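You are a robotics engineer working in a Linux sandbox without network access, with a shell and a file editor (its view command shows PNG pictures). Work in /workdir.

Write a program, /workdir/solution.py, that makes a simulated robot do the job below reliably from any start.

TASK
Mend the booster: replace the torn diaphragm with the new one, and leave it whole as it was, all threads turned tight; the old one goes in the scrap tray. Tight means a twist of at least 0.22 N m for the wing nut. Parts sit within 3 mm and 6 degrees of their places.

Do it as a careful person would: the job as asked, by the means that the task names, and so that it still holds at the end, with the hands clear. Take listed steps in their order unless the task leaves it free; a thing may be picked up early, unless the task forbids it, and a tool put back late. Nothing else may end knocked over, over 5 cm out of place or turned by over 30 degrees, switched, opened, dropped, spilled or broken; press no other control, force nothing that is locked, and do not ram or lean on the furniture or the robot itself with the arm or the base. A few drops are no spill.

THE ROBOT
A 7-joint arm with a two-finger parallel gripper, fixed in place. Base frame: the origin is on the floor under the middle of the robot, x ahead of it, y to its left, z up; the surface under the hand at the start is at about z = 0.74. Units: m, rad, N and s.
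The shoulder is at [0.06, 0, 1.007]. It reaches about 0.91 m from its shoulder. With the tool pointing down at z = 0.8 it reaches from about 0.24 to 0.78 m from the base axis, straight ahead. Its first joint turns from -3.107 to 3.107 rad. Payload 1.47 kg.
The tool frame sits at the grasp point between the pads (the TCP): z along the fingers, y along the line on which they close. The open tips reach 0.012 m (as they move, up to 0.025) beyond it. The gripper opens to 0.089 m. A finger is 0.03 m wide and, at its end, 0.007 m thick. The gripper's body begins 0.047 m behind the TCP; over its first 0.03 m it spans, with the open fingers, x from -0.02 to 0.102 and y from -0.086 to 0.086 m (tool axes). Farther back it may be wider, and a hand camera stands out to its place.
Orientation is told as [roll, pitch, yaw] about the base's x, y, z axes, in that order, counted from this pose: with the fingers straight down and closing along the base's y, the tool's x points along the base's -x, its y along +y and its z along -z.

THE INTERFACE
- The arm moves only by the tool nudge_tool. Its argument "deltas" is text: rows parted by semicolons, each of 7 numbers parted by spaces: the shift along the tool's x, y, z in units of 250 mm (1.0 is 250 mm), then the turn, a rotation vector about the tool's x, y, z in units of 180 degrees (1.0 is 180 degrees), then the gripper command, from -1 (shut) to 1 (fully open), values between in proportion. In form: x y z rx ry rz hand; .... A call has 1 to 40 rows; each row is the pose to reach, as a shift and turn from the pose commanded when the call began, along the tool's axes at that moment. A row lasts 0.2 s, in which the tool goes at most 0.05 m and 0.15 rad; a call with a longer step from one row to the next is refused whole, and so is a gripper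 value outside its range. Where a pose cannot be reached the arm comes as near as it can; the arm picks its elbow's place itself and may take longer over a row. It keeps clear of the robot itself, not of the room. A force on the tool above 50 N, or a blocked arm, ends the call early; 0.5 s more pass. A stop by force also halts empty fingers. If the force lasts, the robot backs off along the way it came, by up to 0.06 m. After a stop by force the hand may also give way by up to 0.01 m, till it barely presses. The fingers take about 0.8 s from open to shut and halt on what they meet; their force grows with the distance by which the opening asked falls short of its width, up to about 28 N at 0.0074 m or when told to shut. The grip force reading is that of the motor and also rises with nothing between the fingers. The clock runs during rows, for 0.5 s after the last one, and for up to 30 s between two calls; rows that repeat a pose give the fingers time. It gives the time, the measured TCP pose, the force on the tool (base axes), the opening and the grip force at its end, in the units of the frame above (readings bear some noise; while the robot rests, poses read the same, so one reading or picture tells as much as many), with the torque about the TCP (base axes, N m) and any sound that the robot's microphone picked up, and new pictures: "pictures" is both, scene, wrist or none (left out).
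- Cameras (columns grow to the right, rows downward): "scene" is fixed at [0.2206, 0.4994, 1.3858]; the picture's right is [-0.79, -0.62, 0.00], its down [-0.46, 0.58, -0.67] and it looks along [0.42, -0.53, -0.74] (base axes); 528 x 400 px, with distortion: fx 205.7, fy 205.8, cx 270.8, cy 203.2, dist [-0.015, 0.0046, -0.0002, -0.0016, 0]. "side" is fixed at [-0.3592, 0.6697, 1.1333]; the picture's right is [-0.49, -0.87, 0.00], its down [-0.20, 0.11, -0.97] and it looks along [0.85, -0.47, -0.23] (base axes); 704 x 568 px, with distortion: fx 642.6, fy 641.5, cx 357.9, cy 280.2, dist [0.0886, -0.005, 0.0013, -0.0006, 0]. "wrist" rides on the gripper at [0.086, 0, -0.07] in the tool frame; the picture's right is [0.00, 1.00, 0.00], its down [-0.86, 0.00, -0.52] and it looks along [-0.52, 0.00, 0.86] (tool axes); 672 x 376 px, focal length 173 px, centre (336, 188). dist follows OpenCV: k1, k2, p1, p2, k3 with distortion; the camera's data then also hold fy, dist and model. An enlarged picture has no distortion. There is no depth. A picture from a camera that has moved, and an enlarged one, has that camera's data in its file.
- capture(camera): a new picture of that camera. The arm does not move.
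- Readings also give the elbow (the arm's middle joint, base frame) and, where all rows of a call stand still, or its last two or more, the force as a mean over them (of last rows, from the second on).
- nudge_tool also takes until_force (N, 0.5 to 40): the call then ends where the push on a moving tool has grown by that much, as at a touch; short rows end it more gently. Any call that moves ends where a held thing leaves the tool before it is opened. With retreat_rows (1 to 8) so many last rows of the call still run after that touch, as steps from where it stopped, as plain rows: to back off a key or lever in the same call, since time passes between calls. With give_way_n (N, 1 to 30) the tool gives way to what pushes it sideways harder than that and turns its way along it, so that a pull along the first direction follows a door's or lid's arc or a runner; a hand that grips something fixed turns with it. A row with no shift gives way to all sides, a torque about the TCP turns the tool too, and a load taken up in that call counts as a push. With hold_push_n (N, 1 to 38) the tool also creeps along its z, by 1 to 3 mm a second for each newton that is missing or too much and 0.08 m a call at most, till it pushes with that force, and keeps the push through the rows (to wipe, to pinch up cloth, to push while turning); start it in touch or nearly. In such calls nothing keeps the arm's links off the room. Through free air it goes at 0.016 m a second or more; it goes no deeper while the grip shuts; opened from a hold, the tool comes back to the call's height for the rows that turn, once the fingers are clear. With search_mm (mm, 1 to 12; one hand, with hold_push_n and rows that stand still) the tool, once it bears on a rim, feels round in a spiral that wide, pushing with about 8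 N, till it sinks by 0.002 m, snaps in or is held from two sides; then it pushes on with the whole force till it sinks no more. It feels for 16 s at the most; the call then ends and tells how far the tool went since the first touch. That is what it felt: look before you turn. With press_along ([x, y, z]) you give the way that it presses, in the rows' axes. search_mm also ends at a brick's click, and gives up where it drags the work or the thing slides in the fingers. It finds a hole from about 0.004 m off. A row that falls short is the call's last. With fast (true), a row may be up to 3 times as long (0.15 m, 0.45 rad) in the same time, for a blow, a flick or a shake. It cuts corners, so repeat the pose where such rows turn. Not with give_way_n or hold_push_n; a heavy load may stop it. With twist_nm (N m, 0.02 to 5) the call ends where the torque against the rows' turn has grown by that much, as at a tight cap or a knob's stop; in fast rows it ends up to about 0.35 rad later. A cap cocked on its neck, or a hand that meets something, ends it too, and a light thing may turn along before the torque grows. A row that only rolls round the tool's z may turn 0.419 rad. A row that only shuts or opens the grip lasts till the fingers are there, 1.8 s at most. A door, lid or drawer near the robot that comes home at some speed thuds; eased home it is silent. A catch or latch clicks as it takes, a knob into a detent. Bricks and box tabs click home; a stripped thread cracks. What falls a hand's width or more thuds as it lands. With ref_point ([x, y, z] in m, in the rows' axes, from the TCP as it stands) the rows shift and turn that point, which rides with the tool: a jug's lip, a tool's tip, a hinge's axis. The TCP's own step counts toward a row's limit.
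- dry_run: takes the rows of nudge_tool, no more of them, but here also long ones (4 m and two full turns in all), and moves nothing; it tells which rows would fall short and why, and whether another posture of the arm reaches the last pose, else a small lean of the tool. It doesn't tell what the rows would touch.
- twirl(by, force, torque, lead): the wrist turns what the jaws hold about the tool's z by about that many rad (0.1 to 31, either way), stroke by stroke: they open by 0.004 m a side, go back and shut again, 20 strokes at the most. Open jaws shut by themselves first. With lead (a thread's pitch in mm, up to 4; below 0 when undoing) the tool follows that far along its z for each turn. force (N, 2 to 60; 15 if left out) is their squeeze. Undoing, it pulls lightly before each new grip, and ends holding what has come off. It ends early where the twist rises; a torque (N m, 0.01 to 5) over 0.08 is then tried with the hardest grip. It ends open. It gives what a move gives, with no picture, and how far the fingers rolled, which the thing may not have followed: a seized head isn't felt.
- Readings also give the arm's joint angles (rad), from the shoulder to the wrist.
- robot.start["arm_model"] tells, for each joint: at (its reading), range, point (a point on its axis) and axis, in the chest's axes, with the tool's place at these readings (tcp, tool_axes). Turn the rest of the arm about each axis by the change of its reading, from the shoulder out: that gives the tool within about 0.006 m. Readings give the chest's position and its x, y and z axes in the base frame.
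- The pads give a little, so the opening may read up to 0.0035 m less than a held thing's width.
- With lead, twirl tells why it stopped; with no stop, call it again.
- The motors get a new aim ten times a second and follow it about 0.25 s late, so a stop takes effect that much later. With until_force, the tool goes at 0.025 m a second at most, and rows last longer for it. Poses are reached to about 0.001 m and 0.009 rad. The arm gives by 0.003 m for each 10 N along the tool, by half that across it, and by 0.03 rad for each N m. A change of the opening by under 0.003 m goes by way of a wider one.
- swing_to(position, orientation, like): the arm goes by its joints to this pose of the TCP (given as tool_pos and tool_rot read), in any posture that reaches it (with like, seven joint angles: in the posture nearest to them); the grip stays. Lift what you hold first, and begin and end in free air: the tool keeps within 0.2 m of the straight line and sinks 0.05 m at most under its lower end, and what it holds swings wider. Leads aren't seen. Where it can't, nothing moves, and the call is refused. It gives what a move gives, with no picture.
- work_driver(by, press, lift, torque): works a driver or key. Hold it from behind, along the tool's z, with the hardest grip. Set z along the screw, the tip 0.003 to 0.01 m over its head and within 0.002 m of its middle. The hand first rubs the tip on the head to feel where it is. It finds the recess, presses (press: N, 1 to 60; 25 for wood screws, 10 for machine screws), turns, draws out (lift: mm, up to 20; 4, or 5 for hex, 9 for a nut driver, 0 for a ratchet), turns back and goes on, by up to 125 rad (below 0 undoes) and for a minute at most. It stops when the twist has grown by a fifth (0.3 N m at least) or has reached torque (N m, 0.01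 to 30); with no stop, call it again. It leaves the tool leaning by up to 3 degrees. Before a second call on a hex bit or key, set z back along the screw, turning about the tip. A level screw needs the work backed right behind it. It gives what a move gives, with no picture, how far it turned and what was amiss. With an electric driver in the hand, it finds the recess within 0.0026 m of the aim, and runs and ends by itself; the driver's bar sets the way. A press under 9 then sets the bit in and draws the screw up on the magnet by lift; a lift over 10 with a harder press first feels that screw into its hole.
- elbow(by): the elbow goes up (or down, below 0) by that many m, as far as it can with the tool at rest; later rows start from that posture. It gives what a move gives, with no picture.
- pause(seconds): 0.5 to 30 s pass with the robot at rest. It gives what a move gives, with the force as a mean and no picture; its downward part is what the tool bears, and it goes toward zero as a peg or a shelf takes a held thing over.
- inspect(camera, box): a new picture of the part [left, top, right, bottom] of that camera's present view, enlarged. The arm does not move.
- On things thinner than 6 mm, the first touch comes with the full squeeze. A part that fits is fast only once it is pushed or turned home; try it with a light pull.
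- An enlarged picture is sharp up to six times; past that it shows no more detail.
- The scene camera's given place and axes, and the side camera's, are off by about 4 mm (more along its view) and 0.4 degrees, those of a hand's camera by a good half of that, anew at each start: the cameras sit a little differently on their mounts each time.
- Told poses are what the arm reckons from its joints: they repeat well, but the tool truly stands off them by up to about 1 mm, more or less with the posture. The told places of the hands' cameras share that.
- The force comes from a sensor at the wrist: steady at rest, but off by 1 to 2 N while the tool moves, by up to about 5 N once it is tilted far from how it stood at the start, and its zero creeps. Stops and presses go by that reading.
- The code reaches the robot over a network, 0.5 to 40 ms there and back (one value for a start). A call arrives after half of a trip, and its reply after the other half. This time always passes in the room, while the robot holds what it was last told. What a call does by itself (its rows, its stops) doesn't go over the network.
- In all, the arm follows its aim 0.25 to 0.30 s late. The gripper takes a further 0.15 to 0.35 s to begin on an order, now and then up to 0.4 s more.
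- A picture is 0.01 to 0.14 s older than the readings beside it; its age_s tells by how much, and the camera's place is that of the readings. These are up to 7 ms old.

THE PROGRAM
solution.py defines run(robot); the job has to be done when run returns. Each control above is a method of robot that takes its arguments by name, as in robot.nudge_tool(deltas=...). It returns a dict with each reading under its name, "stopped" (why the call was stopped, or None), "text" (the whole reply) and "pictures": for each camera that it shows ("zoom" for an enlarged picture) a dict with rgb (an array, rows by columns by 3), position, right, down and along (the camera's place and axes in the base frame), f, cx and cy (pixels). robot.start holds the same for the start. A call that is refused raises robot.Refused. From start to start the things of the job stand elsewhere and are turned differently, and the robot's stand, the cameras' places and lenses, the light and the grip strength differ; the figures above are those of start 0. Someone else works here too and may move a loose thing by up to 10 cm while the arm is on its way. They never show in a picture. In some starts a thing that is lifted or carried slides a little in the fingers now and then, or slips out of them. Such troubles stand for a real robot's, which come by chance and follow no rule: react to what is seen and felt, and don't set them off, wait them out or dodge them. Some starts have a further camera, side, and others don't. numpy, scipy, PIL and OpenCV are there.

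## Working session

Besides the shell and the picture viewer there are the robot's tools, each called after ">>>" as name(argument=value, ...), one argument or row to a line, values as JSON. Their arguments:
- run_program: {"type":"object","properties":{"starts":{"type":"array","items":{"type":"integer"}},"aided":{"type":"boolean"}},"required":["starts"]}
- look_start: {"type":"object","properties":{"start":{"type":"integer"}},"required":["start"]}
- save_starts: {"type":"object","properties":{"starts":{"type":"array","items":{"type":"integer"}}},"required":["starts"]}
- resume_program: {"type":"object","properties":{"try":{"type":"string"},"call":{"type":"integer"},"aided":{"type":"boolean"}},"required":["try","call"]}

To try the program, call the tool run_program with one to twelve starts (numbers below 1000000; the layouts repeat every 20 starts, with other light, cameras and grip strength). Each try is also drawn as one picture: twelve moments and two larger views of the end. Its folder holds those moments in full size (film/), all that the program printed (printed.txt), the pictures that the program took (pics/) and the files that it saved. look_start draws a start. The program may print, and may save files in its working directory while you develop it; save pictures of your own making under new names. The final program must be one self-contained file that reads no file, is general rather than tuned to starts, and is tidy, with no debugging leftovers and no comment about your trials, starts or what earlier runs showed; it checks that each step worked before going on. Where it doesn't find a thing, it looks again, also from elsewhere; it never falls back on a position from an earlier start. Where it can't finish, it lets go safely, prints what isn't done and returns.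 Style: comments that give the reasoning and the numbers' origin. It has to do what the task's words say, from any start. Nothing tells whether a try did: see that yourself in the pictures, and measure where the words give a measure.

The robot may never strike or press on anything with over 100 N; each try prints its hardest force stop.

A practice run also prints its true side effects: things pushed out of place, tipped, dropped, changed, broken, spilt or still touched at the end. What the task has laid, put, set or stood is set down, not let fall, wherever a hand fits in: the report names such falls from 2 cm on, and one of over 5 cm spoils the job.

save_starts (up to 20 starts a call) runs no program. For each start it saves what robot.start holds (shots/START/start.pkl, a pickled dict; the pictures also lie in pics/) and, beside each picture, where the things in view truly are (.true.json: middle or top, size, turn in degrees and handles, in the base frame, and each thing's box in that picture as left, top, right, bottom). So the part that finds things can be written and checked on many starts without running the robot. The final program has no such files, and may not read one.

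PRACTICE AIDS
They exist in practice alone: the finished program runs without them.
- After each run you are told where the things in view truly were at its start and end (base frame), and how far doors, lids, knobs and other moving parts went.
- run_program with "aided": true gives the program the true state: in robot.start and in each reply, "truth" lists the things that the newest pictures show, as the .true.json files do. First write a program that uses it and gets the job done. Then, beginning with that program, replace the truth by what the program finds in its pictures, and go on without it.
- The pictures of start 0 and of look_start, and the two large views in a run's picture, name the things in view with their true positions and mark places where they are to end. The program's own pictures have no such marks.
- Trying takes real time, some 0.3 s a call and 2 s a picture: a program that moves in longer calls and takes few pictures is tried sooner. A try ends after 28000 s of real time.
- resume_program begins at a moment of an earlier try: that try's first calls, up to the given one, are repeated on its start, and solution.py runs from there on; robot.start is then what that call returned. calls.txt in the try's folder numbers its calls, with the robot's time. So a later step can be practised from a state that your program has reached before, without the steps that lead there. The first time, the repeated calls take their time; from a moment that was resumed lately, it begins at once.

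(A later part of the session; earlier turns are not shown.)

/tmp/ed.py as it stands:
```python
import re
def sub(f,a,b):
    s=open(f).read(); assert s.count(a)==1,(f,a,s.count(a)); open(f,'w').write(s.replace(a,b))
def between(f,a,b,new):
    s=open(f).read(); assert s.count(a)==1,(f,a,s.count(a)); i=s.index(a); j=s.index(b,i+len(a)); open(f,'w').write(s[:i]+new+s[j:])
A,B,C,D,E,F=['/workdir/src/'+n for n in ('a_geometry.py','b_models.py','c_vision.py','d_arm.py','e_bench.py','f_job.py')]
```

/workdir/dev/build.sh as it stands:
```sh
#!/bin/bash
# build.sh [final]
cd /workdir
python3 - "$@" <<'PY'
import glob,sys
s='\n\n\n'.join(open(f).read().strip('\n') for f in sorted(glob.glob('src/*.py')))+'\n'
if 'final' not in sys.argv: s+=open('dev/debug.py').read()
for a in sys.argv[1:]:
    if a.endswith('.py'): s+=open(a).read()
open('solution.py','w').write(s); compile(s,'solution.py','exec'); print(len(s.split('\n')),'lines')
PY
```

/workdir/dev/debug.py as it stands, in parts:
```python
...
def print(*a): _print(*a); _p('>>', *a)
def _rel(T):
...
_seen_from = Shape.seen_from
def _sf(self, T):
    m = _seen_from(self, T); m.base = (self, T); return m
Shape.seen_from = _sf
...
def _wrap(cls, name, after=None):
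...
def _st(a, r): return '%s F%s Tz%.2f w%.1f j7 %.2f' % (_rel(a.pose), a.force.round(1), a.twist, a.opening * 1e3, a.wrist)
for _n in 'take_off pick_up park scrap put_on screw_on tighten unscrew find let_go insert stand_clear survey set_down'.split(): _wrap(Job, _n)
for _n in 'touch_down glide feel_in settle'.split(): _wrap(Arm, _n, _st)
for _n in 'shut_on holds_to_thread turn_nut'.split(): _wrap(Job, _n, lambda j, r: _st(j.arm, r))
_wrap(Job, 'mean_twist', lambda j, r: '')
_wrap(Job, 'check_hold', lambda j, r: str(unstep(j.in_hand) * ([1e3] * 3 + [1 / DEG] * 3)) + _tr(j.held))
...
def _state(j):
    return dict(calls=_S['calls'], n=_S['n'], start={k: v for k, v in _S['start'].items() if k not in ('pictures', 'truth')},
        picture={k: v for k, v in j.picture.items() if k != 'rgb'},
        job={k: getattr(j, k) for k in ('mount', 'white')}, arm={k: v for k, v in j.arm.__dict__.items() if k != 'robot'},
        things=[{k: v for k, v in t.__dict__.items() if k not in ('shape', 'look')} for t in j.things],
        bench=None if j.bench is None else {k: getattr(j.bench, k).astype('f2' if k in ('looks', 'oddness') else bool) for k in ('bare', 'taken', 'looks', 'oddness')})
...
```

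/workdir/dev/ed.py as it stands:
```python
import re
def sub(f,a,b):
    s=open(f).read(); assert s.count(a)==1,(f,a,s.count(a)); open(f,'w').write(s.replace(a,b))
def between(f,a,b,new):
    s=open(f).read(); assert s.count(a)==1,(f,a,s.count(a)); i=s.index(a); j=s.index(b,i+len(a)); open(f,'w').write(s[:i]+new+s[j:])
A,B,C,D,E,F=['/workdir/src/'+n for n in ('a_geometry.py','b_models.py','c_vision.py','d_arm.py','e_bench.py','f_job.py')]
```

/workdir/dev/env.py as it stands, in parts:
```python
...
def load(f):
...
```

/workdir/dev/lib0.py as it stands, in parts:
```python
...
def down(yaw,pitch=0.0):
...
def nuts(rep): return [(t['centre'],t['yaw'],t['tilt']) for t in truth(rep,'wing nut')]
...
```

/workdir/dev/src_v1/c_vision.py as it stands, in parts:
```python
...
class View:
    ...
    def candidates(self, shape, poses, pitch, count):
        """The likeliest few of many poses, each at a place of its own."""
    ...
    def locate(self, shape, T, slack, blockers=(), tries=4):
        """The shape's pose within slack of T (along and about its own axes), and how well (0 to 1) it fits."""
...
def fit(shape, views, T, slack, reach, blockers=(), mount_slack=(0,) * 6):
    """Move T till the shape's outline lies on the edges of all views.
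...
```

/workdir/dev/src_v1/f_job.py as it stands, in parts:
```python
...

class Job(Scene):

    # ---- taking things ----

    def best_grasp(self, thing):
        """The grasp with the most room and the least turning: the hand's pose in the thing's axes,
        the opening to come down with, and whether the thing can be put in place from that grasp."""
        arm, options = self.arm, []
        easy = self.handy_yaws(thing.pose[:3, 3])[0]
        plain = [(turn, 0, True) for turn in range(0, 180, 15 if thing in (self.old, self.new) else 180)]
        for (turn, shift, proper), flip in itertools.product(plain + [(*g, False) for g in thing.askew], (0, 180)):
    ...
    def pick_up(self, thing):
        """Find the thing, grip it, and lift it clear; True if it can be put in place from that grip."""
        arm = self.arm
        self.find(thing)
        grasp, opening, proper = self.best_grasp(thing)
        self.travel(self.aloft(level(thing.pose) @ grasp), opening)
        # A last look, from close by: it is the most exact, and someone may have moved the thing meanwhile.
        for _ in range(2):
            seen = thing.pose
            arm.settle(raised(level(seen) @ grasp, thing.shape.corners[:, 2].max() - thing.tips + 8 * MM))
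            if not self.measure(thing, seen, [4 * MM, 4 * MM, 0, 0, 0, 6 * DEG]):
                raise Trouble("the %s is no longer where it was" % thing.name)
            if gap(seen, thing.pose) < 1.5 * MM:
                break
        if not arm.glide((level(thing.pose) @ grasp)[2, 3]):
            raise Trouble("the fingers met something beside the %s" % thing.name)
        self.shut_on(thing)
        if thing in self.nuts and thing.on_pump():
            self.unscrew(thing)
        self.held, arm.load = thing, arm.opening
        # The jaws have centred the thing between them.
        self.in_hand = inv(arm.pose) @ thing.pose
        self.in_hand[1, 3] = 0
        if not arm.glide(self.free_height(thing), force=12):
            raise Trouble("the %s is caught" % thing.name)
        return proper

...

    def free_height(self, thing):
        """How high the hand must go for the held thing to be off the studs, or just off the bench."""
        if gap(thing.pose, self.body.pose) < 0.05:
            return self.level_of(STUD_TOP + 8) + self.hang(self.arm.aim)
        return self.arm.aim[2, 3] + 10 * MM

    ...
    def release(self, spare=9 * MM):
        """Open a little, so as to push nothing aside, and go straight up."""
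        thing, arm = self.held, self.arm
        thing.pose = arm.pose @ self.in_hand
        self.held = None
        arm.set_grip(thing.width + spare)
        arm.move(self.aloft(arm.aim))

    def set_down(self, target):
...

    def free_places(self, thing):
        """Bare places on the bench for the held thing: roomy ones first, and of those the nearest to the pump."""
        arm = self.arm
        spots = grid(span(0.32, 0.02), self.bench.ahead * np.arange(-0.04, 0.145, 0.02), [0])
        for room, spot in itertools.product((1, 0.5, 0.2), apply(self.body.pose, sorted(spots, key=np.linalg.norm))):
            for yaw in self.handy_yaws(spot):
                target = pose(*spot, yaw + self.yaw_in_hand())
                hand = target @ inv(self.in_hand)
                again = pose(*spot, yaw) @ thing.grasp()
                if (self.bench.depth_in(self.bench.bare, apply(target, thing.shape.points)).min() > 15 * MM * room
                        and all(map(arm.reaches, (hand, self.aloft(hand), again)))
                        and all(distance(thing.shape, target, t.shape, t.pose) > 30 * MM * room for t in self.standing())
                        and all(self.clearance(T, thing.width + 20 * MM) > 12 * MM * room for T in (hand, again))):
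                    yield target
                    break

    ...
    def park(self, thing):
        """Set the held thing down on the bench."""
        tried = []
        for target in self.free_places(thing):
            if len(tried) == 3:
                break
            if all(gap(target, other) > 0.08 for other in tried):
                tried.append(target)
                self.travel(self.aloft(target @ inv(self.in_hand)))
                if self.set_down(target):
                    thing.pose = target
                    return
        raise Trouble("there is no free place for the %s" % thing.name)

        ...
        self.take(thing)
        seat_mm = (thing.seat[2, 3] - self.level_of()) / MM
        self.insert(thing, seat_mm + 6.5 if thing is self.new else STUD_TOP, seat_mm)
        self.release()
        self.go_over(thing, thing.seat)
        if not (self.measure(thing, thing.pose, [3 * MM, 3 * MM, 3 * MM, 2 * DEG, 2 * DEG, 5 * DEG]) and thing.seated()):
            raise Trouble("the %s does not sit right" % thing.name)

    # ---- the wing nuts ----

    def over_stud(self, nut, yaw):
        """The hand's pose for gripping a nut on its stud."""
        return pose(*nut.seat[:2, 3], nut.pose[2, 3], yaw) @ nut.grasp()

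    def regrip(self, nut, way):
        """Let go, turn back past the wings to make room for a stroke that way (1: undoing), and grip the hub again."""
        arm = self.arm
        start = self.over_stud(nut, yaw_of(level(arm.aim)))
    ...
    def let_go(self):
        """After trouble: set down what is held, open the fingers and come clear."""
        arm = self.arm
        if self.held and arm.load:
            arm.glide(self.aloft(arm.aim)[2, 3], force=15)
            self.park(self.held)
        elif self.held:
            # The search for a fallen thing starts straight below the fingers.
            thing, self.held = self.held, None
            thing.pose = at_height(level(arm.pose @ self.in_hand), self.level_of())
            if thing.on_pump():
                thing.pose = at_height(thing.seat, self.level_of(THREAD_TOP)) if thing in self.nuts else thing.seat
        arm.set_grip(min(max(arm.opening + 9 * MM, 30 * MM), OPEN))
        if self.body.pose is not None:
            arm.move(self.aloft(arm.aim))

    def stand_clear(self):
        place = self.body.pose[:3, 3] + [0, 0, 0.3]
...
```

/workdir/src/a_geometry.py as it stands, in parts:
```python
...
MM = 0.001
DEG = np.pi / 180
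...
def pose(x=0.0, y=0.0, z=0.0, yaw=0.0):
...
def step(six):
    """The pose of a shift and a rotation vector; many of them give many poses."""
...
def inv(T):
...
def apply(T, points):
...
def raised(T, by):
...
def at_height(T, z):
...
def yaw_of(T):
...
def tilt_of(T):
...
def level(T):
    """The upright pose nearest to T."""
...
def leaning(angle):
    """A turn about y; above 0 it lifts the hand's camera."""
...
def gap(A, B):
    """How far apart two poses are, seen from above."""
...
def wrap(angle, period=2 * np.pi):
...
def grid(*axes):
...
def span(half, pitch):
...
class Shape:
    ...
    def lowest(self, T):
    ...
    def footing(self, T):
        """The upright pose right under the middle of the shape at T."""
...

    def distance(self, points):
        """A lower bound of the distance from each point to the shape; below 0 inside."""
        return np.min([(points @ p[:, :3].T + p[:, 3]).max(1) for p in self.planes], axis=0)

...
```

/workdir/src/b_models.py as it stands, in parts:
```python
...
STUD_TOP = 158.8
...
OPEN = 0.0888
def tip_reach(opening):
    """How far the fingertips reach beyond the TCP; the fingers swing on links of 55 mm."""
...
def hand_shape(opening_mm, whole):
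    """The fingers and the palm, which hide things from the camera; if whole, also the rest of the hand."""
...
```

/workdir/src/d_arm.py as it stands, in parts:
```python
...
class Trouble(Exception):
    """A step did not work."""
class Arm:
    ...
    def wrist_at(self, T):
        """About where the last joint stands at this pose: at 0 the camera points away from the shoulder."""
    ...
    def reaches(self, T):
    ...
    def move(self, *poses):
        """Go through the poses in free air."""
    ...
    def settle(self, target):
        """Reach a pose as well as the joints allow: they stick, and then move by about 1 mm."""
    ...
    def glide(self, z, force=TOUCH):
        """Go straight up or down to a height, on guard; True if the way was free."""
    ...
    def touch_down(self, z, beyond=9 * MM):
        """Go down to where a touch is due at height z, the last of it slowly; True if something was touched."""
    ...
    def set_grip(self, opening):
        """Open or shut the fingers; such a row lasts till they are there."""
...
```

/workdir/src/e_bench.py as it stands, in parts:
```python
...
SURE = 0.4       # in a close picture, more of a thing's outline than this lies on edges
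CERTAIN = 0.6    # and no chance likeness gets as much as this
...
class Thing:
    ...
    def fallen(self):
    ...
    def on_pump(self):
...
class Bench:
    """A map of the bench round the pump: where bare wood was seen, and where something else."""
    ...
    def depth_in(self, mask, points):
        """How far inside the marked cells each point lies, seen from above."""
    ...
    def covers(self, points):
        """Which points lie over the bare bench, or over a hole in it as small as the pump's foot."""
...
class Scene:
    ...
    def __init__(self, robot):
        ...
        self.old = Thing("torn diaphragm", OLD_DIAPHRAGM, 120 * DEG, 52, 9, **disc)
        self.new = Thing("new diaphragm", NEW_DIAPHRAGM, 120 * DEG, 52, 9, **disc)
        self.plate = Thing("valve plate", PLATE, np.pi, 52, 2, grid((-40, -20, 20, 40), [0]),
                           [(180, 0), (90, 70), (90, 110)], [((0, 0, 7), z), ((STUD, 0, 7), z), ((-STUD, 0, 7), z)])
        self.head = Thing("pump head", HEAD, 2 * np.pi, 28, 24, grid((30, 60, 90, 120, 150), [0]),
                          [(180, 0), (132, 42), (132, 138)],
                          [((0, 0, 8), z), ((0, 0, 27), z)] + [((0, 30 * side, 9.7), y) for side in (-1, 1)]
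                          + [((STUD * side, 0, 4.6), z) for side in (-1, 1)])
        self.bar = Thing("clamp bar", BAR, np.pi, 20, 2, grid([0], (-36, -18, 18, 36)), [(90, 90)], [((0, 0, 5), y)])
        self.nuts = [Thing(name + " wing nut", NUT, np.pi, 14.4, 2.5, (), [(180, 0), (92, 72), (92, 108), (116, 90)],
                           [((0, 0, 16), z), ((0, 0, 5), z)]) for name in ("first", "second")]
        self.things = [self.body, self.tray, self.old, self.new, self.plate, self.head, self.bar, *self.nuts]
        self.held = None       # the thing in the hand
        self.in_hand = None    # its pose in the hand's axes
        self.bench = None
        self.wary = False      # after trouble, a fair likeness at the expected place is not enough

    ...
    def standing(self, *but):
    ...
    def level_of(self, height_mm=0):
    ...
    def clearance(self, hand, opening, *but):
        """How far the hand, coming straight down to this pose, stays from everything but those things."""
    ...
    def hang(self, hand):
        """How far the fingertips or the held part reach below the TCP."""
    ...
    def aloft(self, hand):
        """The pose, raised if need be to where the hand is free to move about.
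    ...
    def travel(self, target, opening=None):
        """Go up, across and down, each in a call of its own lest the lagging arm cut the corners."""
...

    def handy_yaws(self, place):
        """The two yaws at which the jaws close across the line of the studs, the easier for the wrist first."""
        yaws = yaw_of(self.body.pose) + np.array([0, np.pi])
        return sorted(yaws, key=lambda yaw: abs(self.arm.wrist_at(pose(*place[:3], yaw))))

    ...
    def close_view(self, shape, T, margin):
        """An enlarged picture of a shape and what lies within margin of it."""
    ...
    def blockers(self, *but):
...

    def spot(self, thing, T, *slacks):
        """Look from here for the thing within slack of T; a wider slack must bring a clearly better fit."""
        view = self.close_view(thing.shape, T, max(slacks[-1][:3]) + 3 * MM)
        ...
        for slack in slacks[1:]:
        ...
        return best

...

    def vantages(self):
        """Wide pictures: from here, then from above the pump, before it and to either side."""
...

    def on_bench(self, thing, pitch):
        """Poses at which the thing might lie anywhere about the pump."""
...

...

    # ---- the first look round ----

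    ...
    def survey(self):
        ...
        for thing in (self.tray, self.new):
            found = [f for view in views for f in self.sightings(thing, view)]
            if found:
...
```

```bash
cd /workdir; cat > /tmp/e2.py <<'E'
exec(open('/workdir/dev/ed.py').read())
sub(E,"[(90, 90)], [((0, 0, 5), y)])","[(90, 90)], [((0, 0, 5), x)])")
sub(A,'''    def distance(self, points):''','''    def toppled(self, T):
        """Where the shape comes to lie when it tips from T onto its underside."""
        corners = apply(T, self.corners)
        pivot = corners[corners[:, 2].argmin()]
        return pose(*pivot, yaw_of(level(T))) @ pose(*-apply(inv(T), pivot)[:2])

    def distance(self, points):''')
sub(E,'''    def handy_yaws(self''','''    def come_up(self):
        """Go straight up till the hand is free to move about, and stand it upright there."""
        self.arm.move(self.aloft(self.arm.aim))
        if tilt_of(self.arm.aim) > 10 * DEG:
            self.arm.move(self.aloft(level(self.arm.aim)))

    def handy_yaws(self''')
between(E,'''    def spot(self, thing''','''    def vantages(self''','''    def around(self, thing, T):
        """The things that may hide this one at T."""
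        return [(shape, U) for shape, U in self.blockers(thing) if gap(T, U) < 0.16]

    def measure(self, thing, T, slack, least=SURE):
        """Look from here for the thing within slack of T; if it is there, note its pose."""
        view = self.close_view(thing.shape, T, max(slack[:3]) + 3 * MM)
        T, support = view.locate(thing.look, T, slack, self.around(thing, T))
        if support > least:
            thing.pose = T
        return support > least

    def go_over(self, thing, T, turn=0.0):
        """Take the hand to where its camera has a good view of the thing; True if the arm gets there."""
        top = apply(T, thing.shape.corners)[:, 2].max()
        place = np.r_[T[:2, 3], top + 0.04 + self.hang(np.eye(4))]
        hand = self.aloft(pose(*place, self.handy_yaws(place)[0] + turn))
        # What lies at the end of the arm's reach is looked at from a little nearer.
        inward = np.r_[self.arm.shoulder[:2] - place[:2], 0]
        for share in np.arange(0, 0.2, 0.02):
            if self.arm.reaches(pose(*share * inward) @ hand):
                self.travel(pose(*share * inward) @ hand, None if self.held else OPEN)
                return True
        return False

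''')
between(E,'''    def on_bench(self''','''    # ---- the first look round''','''    def plausible(self, thing, T):
        """Whether the thing can be there: over its seat, or else clear of the other things."""
        if thing.seat is not None and gap(T, thing.seat) < 12 * MM and T[2, 3] > thing.seat[2, 3] - 4 * MM:
            return True
        return all(self.tray in (t, thing) or distance(thing.shape, T, t.shape, t.pose) > -6 * MM
                   and np.linalg.norm((T - t.pose)[:3, 3]) > 12 * MM for t in self.standing(thing))

    def sightings(self, thing, view, lies):
        """Where the thing seems to lie in a wide picture, the likeliest place first."""
        pitch, found = min(0.15 * thing.shape.radius, 8 * MM), []
        places = self.body.pose @ step(grid(span(0.42, pitch), span(0.28, pitch), [0], [0], [0], [0]))
        places = places[self.bench.covers(places[:, :3, 3])]
        for t in self.standing(thing, self.tray, self.body):
            places = places[np.linalg.norm(places[:, :3, 3] - t.pose[:3, 3], axis=1) > 0.5 * t.shape.radius]
        for lie in lies:
            turns = step(grid([0], [0], [0], [0], [0], np.arange(0, lie.period - 0.01, 15 * DEG)))
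            for T in view.candidates(lie.look, (places[:, None] @ turns).reshape(-1, 4, 4), pitch, 5):
                T, support = view.locate(lie.look, T, [pitch, pitch, 0, 0, 0, 10 * DEG], tries=2)
                if support > SURE and self.plausible(thing, T @ lie.pose):
                    found.append((T, support))
        return sorted(found, key=lambda f: -f[1])

    def guesses(self, thing):
        """Where to look closely for a lost thing: places, each with its slack and the lies to try."""
        anyhow = [12 * MM, 12 * MM, 0, 0, 0, np.pi]
        if thing.pose is not None:
            yield thing.shape.footing(thing.pose), anyhow, thing.lies
        if thing.seat is not None and (thing.pose is None or gap(thing.pose, thing.seat) < 0.08):
            # What falls from the fingers over its seat can land on it, or stick anywhere on the way down.
            yield raised(thing.seat, 6.5 * MM * (thing in (self.old, self.new))), anyhow, thing.lies
            spin = 3 * DEG if thing in (self.plate, self.head, self.bar) else np.pi
            for z in np.arange(thing.seat[2, 3] + 8 * MM, self.level_of(STUD_TOP + 10), 20 * MM):
                yield at_height(thing.seat, z), [5 * MM, 5 * MM, 10 * MM, 10 * DEG, 14 * DEG, spin], thing.lies[:1]
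        tried = []
        for view in self.vantages():
            for lies in (thing.lies[:1], thing.lies[1:]):
                for T, _ in self.sightings(thing, view, lies)[:3]:
                    if all(gap(T, other) > 8 * MM for other in tried):
                        tried.append(T)
                        yield T, anyhow, thing.lies

    def recognise(self, thing, place, slack, lies):
        """Look closely at a place for the thing in any of those lies; gives its pose and how well that fits."""
        if not self.go_over(thing, place):
            return place, 0.0
        views, around, found = [self.close_view(thing.shape, place, 20 * MM)], self.around(thing, place), []
        for lie in lies:
            T, support = views[0].locate(lie.look, place, np.minimum(slack, lie.period / 2), around)
            found.append((T, support * self.plausible(thing, T @ lie.pose), lie))
            if found[0][1] > CERTAIN or thing is self.tray:
                return found[0][:2]
        T, support, lie = max(found, key=lambda f: f[1])
        if support < CERTAIN:    # it may lie on the pump's foot or in the tray, or lean on something
            leant = views[0].locate(lie.look, T, [10 * MM, 10 * MM, 7 * MM, 14 * DEG, 14 * DEG, 15 * DEG], around)
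            T, support = max((T, support), leant, key=lambda f: f[1] * self.plausible(thing, f[0] @ lie.pose))
        # One picture tells little about depth and tilt, so a second one from another side has to agree.
        if support < SURE or not any(self.go_over(thing, T @ lie.pose, turn * DEG) for turn in (90, -90)):
            return T @ lie.pose, 0.0
        views.append(self.close_view(thing.shape, T @ lie.pose, 10 * MM))
        near = [5 * MM] * 3 + [7 * DEG] * 3
        T, support, _ = max((fit(lie.look, views, U, near, 3 * MM, around)
                             for U in (T, views[1].locate(lie.look, T, near, around)[0])), key=lambda f: f[1])
        return T @ lie.pose, support * self.plausible(thing, T @ lie.pose)

    def find(self, thing):
        """Measure where the thing is now: where it was last seen, or else anywhere about the pump."""
        last, best = thing.pose, (None, SURE)
        if last is not None and not thing.fallen() and self.plausible(thing, last) and self.go_over(thing, last):
            spin = 3 * DEG if thing in (self.plate, self.head, self.bar) else thing.period / 2
            slack = [3 * MM, 3 * MM, 0, 0, 0, spin] if thing.on_pump() else [8 * MM, 8 * MM, 0, 0, 0, 15 * DEG]
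            if self.measure(thing, last, slack, CERTAIN if self.wary else SURE):
                best = thing.pose, 1.0
        for guess in self.guesses(thing) if best[1] < CERTAIN else ():
            best = max(best, self.recognise(thing, *guess), key=lambda f: f[1])
            if best[1] > CERTAIN:
                break
        thing.pose = best[0]
        if thing.pose is None:
            raise Trouble("the %s is nowhere to be seen" % thing.name)
        if last is not None and not thing.fallen():
            # Of the turns that look alike, it most likely has the one nearest to its last.
            change = yaw_of(level(thing.pose)) - yaw_of(level(last))
            thing.pose = thing.pose @ pose(yaw=wrap(change, thing.period) - change)

''')
sub(E,"for f in self.sightings(thing, view)]","for f in self.sightings(thing, view, thing.lies[:1])]")

sub(F,'''        """Find the thing, grip it, and lift it clear; True if it can be put in place from that grip."""
        arm = self.arm
        self.find(thing)
''','''        """Grip the upright thing and lift it clear; True if it can be put in place from that grip."""
        arm = self.arm
''')
between(F,'''        self.held, arm.load = thing, arm.opening
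        # The jaws''','''    def free_height''','''        self.lift(thing)
        self.in_hand[1, 3] = 0    # the jaws have centred the thing between them
        return proper

    def lift(self, thing):
        arm = self.arm
        self.held, arm.load, self.in_hand = thing, arm.opening, inv(arm.pose) @ thing.pose
        if not arm.glide(self.free_height(thing), force=12):
            raise Trouble("the %s is caught" % thing.name)

    def take(self, thing):
        """Get a proper grip on the thing. If it has fallen over or lies in a tight corner, it is first set right."""
        for _ in range(6):
            self.find(thing)
            if thing.fallen():
                self.pick_up_fallen(thing)
            elif self.pick_up(thing):
                return
            self.park(thing)
        raise Trouble("the hand gets no proper grip on the %s" % thing.name)

''')
sub(F,'''        arm.set_grip(thing.width + spare)
        arm.move(self.aloft(arm.aim))
''','''        arm.set_grip(arm.load + spare)
        self.come_up()
''')
sub(F,'''        spots = grid(span(0.32, 0.02), self.bench.ahead * np.arange(-0.04, 0.145, 0.02), [0])
        for room, spot in itertools.product((1, 0.5, 0.2), apply(self.body.pose, sorted(spots, key=np.linalg.norm))):
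''','''        for room, spot in itertools.product((1, 0.5, 0.2), self.spots()):
''')
sub(F,'''    def free_places(self''','''    def spots(self):
        """Points of the bench beside and before the pump, the nearest first."""
        spots = grid(span(0.32, 0.02), self.bench.ahead * np.arange(-0.04, 0.145, 0.02), [0])
        return apply(self.body.pose, sorted(spots, key=np.linalg.norm))

    def has_room(self, thing, T, room):
        """Whether the bench is bare round the thing at T; room is 1 for a comfortable margin."""
        return (self.bench.depth_in(self.bench.bare, apply(T, thing.shape.points)).min() > 15 * MM * room
                and all(distance(thing.shape, T, t.shape, t.pose) > 30 * MM * room for t in self.standing()))

    def free_places(self''')
between(F,'''                if (self.bench.depth_in(self.bench.bare, apply(target''','''                        and all(self.clearance(T''','''                if (all(map(arm.reaches, (hand, self.aloft(hand), again))) and self.has_room(thing, target, room)
''')
sub(F,'''        """Set the held thing down on the bench."""
        tried = []
''','''        """Set the held thing down on the bench."""
        if tilt_of(self.in_hand) > 35 * DEG:
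            return self.turn_over(thing)
        tried = []
''')
sub(F,'''    # ---- the wing nuts ----
''','''    # ---- things that have fallen over ----
    # The hand grips such a thing while it leans one way, and sets it down while it leans the
    # other way. That turns it by some 107 degrees, and from there it tips onto its underside.

    def pinches(self, thing):
        """The grips on a fallen thing with the jaws closing level: the hand's pose and the width."""
        T = thing.pose
        points, floor = apply(T, thing.shape.points), thing.shape.lowest(T)
        for (point, axis), lean in itertools.product(thing.handles, np.linspace(0, LEANS[0], 4)):
            at, along = apply(T, np.multiply(point, MM)), T[:3, :3] @ axis
            yaws = yaw_of(T) + span(180, 15)[1:] * DEG if abs(along[2]) > 0.97 else np.arctan2(along[1], along[0]) + [0, np.pi]
            for yaw in yaws:
                # Leaning pads reach down with a corner only, which is to stay 1.5 mm off the bench.
                tips = pose(*at, yaw) @ leaning(lean) @ pose(min(-30 * MM * lean, 10 * MM), 0, -6 * MM)
                tips = at_height(tips, max(tips[2, 3], floor + 1.5 * MM - PAD * np.sin(lean)))
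                between = apply(inv(tips), points)
                between = between[(np.abs(between[:, 0]) < PAD) & (between[:, 2] > 0)]
                if not len(between):
                    continue
                # The pads must meet the thing at opposite places, well inside their own edges.
                left, right = (between[np.abs(between[:, 1] - y) < 0.5 * MM].mean(0)
                               for y in (between[:, 1].min(), between[:, 1].max()))
                width = right[1] - left[1]
                if (8 * MM < width < 60 * MM and np.linalg.norm((right - left)[::2]) < 0.4 * width
                        and all(abs(x) < PAD - 2 * MM and MM < z < 30 * MM for x, _, z in (left, right))):
                    yield tips @ pose(0, (left[1] + right[1]) / 2, tip_reach(width)), width

    def tilts(self, thing, in_hand, width):
        """For each lean at which the hand can bring the thing to within 2 mm of the bench, the thing's tilt."""
        hand = hand_shape(round(width / MM), True)
        return {lean: tilt_of(leaning(lean) @ in_hand) for lean in LEANS
                if thing.shape.lowest(leaning(lean) @ in_hand) < hand.lowest(leaning(lean)) + 2 * MM}

    def pick_up_fallen(self, thing):
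        """Grip a fallen thing so that it can be turned far enough, leaning no more than that takes."""
        arm, options = self.arm, []
        for hand, width in self.pinches(thing):
            if arm.reaches(hand) and arm.reaches(self.aloft(level(hand))):
                left = min(self.tilts(thing, inv(hand) @ thing.pose, width).values(), default=np.pi)
                options.append((max(left, 25 * DEG) + 0.2 * tilt_of(hand) + 0.02 * abs(arm.wrist_at(hand)), hand, width))
        for room, (_, hand, width) in itertools.product((4 * MM, 0), sorted(options, key=lambda option: option[0])):
            opening = width + 9 * MM + 2 * room
            if self.clearance(hand, opening, thing) > room and \\
                    distance(hand_shape(round(opening / MM), True), hand, thing.shape, thing.pose) > 2 * MM:
                break
        else:
            raise Trouble("the hand has no room to take the fallen %s" % thing.name)
        self.travel(self.aloft(level(hand)), opening)
        arm.move(self.aloft(hand))
        arm.settle(raised(hand, 30 * MM))
        if not arm.glide(hand[2, 3]):
            raise Trouble("the fingers met something beside the fallen %s" % thing.name)
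        arm.set_grip(0)
        if arm.opening < 5 * MM:
            raise Trouble("the fingers missed the fallen %s" % thing.name)
        self.lift(thing)
        self.come_up()

    def turning_places(self, thing, lean, flat):
        """Poses at which the leaning hand has room to set the held thing down."""
        arm, shape = self.arm, hand_shape(round(self.arm.load / MM), True)
        height = -min(thing.shape.lowest(leaning(lean) @ self.in_hand), shape.lowest(leaning(lean)) - 2.5 * MM)
        for room, spot, yaw in itertools.product((1, 0.4), self.spots(), span(180, 15)[1:] * DEG + yaw_of(self.body.pose)):
            hand = raised(pose(*spot, yaw) @ leaning(lean), height)
            wrist, lands = apply(hand, [0, 0, arm.wrist_up]), hand @ self.in_hand
            lands = lands if flat else thing.shape.toppled(lands)
            # The wrist is to stay over the bench, and not to lean toward the shoulder, which would bring it low.
            if (arm.reaches(hand) and arm.reaches(self.aloft(level(hand))) and (wrist - arm.shoulder) @ hand[:3, 2] > -0.03
                    and self.bench.covers(apply(hand, [[0, 0, 0.3]]))[0] and self.has_room(thing, lands, room)
                    and all(self.clearance(T, OPEN) > 12 * MM * room
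                            for T in (hand, level(hand) @ leaning(LEANS[0] * flat)))):
                yield hand, lands

    def turn_over(self, thing):
        """Set down a thing that was gripped as it fell, as nearly upright as the hand can lean.

        If it would not tip the right way from there, it is laid flat again, where there is room for a better grip."""
        arm = self.arm
        tilts = self.tilts(thing, self.in_hand, arm.load) or {0.0: np.pi}
        flat = min(tilts.values()) > 80 * DEG
        for hand, lands in itertools.islice(self.turning_places(thing, (max if flat else min)(tilts, key=tilts.get), flat), 1):
            self.travel(self.aloft(level(hand)))
            arm.move(self.aloft(hand))
            arm.settle(raised(hand, 20 * MM))
            arm.touch_down(hand[2, 3], beyond=MM)
            if arm.pose[2, 3] < hand[2, 3] + 8 * MM:
                self.release(20 * MM)
                thing.pose = lands
                return
            self.come_up()
        raise Trouble("the hand has no room to turn the %s over" % thing.name)

    # ---- the wing nuts ----
''')
sub(F,'''

class Job(Scene):''','''PAD = 15.5 * MM          # half a finger's width
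LEANS = np.arange(-38, 81, 2) * DEG    # at -38 degrees the camera is 8 mm over the fingertips


class Job(Scene):''')
sub(F,'''        if self.body.pose is not None:
            arm.move(self.aloft(arm.aim))

    def stand''','''        if self.body.pose is not None:
            self.come_up()

    def stand''')
s=open('/workdir/dev/debug.py').read()
s=s.replace("unscrew find let_go","unscrew find pick_up_fallen turn_over let_go")
s=s.replace("_wrap(Job, 'mean_twist'","_wrap(Job, 'recognise', lambda j, r: _rel(r[0]) + ' q%.2f' % r[1])\n_wrap(Job, 'mean_twist'")
s=s.replace("    m = _seen_from(self, T); m.base = (self, T); return m","    m = _seen_from(self, T); m.base = (self, T); return m")
s=s.replace("if k not in ('shape', 'look')}","if k not in ('shape', 'look', 'lies', 'handles')}")
open('/workdir/dev/debug.py','w').write(s)
E
python3 /tmp/e2.py; dev/build.sh; grep -n "self.spot\|\.spot(" src/*.py dev/debug.py
```

```text
1725 lines
src/e_bench.py:417:        for rough in self.spot_pump():
src/f_job.py:144:        for room, spot in itertools.product((1, 0.5, 0.2), self.spots()):
src/f_job.py:336:        for room, spot, yaw in itertools.product((1, 0.4), self.spots(), span(180, 15)[1:] * DEG + yaw_of(self.body.pose)):
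```

```bash
cd /workdir; export OMP_NUM_THREADS=1; cat > dev/fake.py <<'E'
exec(open('/workdir/dev/lg.py').read())
def fake(run,i):
    d=sorted(glob.glob('/workdir/runs/%s*'%run),key=len)[0]; R=pickle.load(open(d+'/state%02d.pkl'%i,'rb'))
    class Rb: start=dict(R['start'],pictures={'wrist':dict(R['picture'],rgb=np.full((376,672,3),100,'u1'))})
    j=Job(Rb); j.__dict__.update(R['job']); j.arm.__dict__.update(R['arm'])
    for t,dd in zip(j.things,R['things']): t.__dict__.update({k:v for k,v in dd.items() if k in('pose','seat')})
    j.bench=Bench(j.body.pose,j.arm.shoulder); j.bench.__dict__.update({k:v.astype(getattr(j.bench,k).dtype) for k,v in R['bench'].items()})
    return j
def rel(j,T):
    T=inv(j.body.pose)@T; return '(%.0f %.0f %.1f y%.0f t%.0f)'%(*T[:3,3]*1e3,yaw_of(level(T))/DEG,tilt_of(T)/DEG)
E
cat > dev/p1.py <<'E'
exec(open('/workdir/dev/fake.py').read())
j=fake(sys.argv[1],7)
print([(t.name,rel(j,t.pose)) for t in j.things]); print('shoulder',apply(inv(j.body.pose),j.arm.shoulder))
for t in (j.new,j.plate,j.head,j.bar,j.nuts[0]):
    keep=t.pose
    for lie in t.lies[1:]:
        t.pose=keep@lie.pose; t0=time.time(); opts=[]
        for hand,w in j.pinches(t):
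            ih=inv(hand)@t.pose; tl=j.tilts(t,ih,w)
            if not tl: continue
            b=min(tl,key=tl.get); op=w+17*MM
            opts.append((max(tl[b],25*DEG)+0.2*tilt_of(hand),tilt_of(hand)/DEG,b/DEG,tl[b]/DEG,w*1e3,distance(hand_shape(round(op/MM),True),hand,t.shape,t.pose)*1e3,j.clearance(hand,op,t)*1e3,j.arm.reaches(hand),hand,ih))
        opts.sort(key=lambda o:o[0])
        print(t.name,'lie %.0f'%(tilt_of(lie.pose)/DEG),len(opts),'%.1fs'%(time.time()-t0))
        for o in opts[:3]: print('    lean %.0f -> %.0f left %.0f w %.1f self %.1f room %.1f reach %s'%o[1:8], apply(inv(o[9]),[0,0,-tip_reach(o[4]*MM)])*1e3)
        if opts:
            o=opts[0]; j.held=t; j.in_hand=o[9]; j.arm.load=o[4]*MM; t0=time.time()
            r=next(j.turning_places(t,o[2]*DEG,False),None); print('    place',r and (rel(j,r[0]),rel(j,r[1])),'%.1fs'%(time.time()-t0)); j.held=None
    t.pose=keep
E
python3 dev/p1.py 015_start21
```

```text
[('pump', '(-0 -0 0.0 y-0 t0)'), ('scrap tray', '(240 11 0.0 y-0 t0)'), ('torn diaphragm', '(240 10 4.0 y-137 t0)'), ('new diaphragm', '(121 -67 0.0 y46 t0)'), ('valve plate', '(-219 19 0.0 y0 t0)'), ('pump head', '(-160 -81 0.0 y-0 t0)'), ('clamp bar', '(40 -140 0.0 y-0 t0)'), ('first wing nut', '(-60 -101 0.0 y1 t0)'), ('second wing nut', '(-120 -0 0.0 y-0 t0)')]
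shoulder [ 0.044  -0.5728  0.2662]
new diaphragm lie 180 96 3.2s
    lean 38 -> 68 left 74 w 51.7 self 8.5 room 7.4 reach False [-11.1797   2.9956   6.9572]
    lean 38 -> 68 left 74 w 51.7 self 8.5 room 9.0 reach False [-10.0234   5.787    6.9572]
    lean 38 -> 68 left 74 w 51.7 self 8.5 room 10.2 reach False [-8.1841  8.1841  6.9572]
    place ('(240 -140 25.2 y180 t68)', '(238 -140 2.8 y-165 t0)') 4.9s
new diaphragm lie 90 8 0.3s
    lean 0 -> 68 left 22 w 51.7 self 8.5 room 16.0 reach True [-6.  0. 12.]
    lean 38 -> 32 left 20 w 51.7 self 8.5 room 12.2 reach True [1.4286 0.     0.4259]
    lean 25 -> 36 left 29 w 51.7 self 8.5 room 15.7 reach True [-1.1442  0.      0.3944]
    place ('(240 -140 25.2 y180 t68)', '(249 -140 2.0 y180 t0)') 5.7s
valve plate lie 180 58 2.1s
    lean 38 -> 76 left 66 w 51.7 self 8.5 room 25.4 reach True [-11.1797   2.9956   2.9572]
    lean 38 -> 76 left 66 w 51.7 self 8.5 room 29.3 reach False [-11.1797  -2.9956   2.9572]
    lean 38 -> 76 left 66 w 51.7 self 8.5 room 26.5 reach False [-11.5741  -0.       2.9572]
    place ('(-260 40 37.5 y15 t76)', '(-252 42 3.2 y30 t0)') 3.8s
valve plate lie 90 0 0.0s
valve plate lie 90 0 0.0s
pump head lie 180 14 0.5s
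    lean 0 -> 78 left 102 w 51.7 self 3.7 room 30.0 reach True [ 0. -0. 14.]
    lean 0 -> 78 left 102 w 51.7 self 3.7 room 26.4 reach True [-0.  0. 14.]
    lean 0 -> 78 left 102 w 51.7 self 3.7 room 26.4 reach False [-0. -0. 14.]
    place ('(-240 -140 40.6 y60 t78)', '(-228 -120 2.0 y105 t0)') 4.9s
pump head lie 132 0 0.0s
pump head lie 132 0 0.0s
clamp bar lie 90 8 0.3s
    lean 0 -> -10 left 90 w 10.0 self 8.5 room 13.3 reach True [ 0. -6.  5.]
    lean 0 -> -38 left 90 w 10.0 self 8.5 room 40.4 reach False [ 0. -6.  5.]
    lean 13 -> -38 left 90 w 10.0 self 8.5 room 3.4 reach True [ 7.7865 -4.3997  5.    ]
    place ('(-0 -120 36.5 y180 t10)', '(-3 -143 0.0 y-170 t0)') 0.9s
first wing nut lie 180 68 3.1s
    lean 38 -> 42 left 100 w 14.8 self 8.5 room 15.5 reach True [-11.1797   2.9956   3.5714]
    lean 38 -> 42 left 100 w 14.8 self 8.5 room -1.6 reach True [-11.1797  -2.9956   3.5714]
    lean 38 -> 42 left 100 w 14.8 self 8.4 room 1.1 reach True [-11.5741  -0.       3.5714]
    place ('(-80 -120 31.4 y150 t42)', '(-67 -127 4.4 y165 t0)') 2.6s
first wing nut lie 92 6 0.3s
    lean 0 -> 70 left 22 w 34.8 self 7.8 room 6.9 reach True [-1.7962 -5.5281 16.203 ]
    lean 25 -> 38 left 29 w 34.7 self 6.6 room 7.2 reach True [0.1437 0.385  4.3729]
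    lean 0 -> -38 left 54 w 34.8 self 7.8 room 6.9 reach True [-1.7962 -5.5281 16.203 ]
    place ('(240 -140 27.8 y180 t70)', '(251 -140 3.8 y108 t0)') 9.1s
first wing nut lie 92 6 0.2s
    lean 0 -> 70 left 22 w 34.8 self 7.8 room 6.9 reach True [ 1.7962 -5.5281 16.203 ]
    lean 25 -> 38 left 29 w 34.7 self 6.6 room 7.2 reach True [-0.1437  0.385   4.3729]
    lean 0 -> -38 left 54 w 34.8 self 7.8 room 6.9 reach True [ 1.7962 -5.5281 16.203 ]
    place ('(240 -140 27.8 y180 t70)', '(251 -140 3.8 y72 t0)') 8.6s
first wing nut lie 116 11 0.4s
    lean 0 -> 70 left 46 w 35.6 self 8.4 room 7.0 reach True [-0.     -2.5051 17.2218]
    lean 38 -> 36 left 42 w 35.6 self 8.5 room -0.4 reach True [0.     0.9981 2.6358]
    lean 25 -> 34 left 57 w 35.6 self 8.3 room 7.0 reach True [ 0.     -1.6317  3.8834]
    place ('(240 -140 27.8 y180 t70)', '(246 -140 3.9 y90 t0)') 8.4s
```

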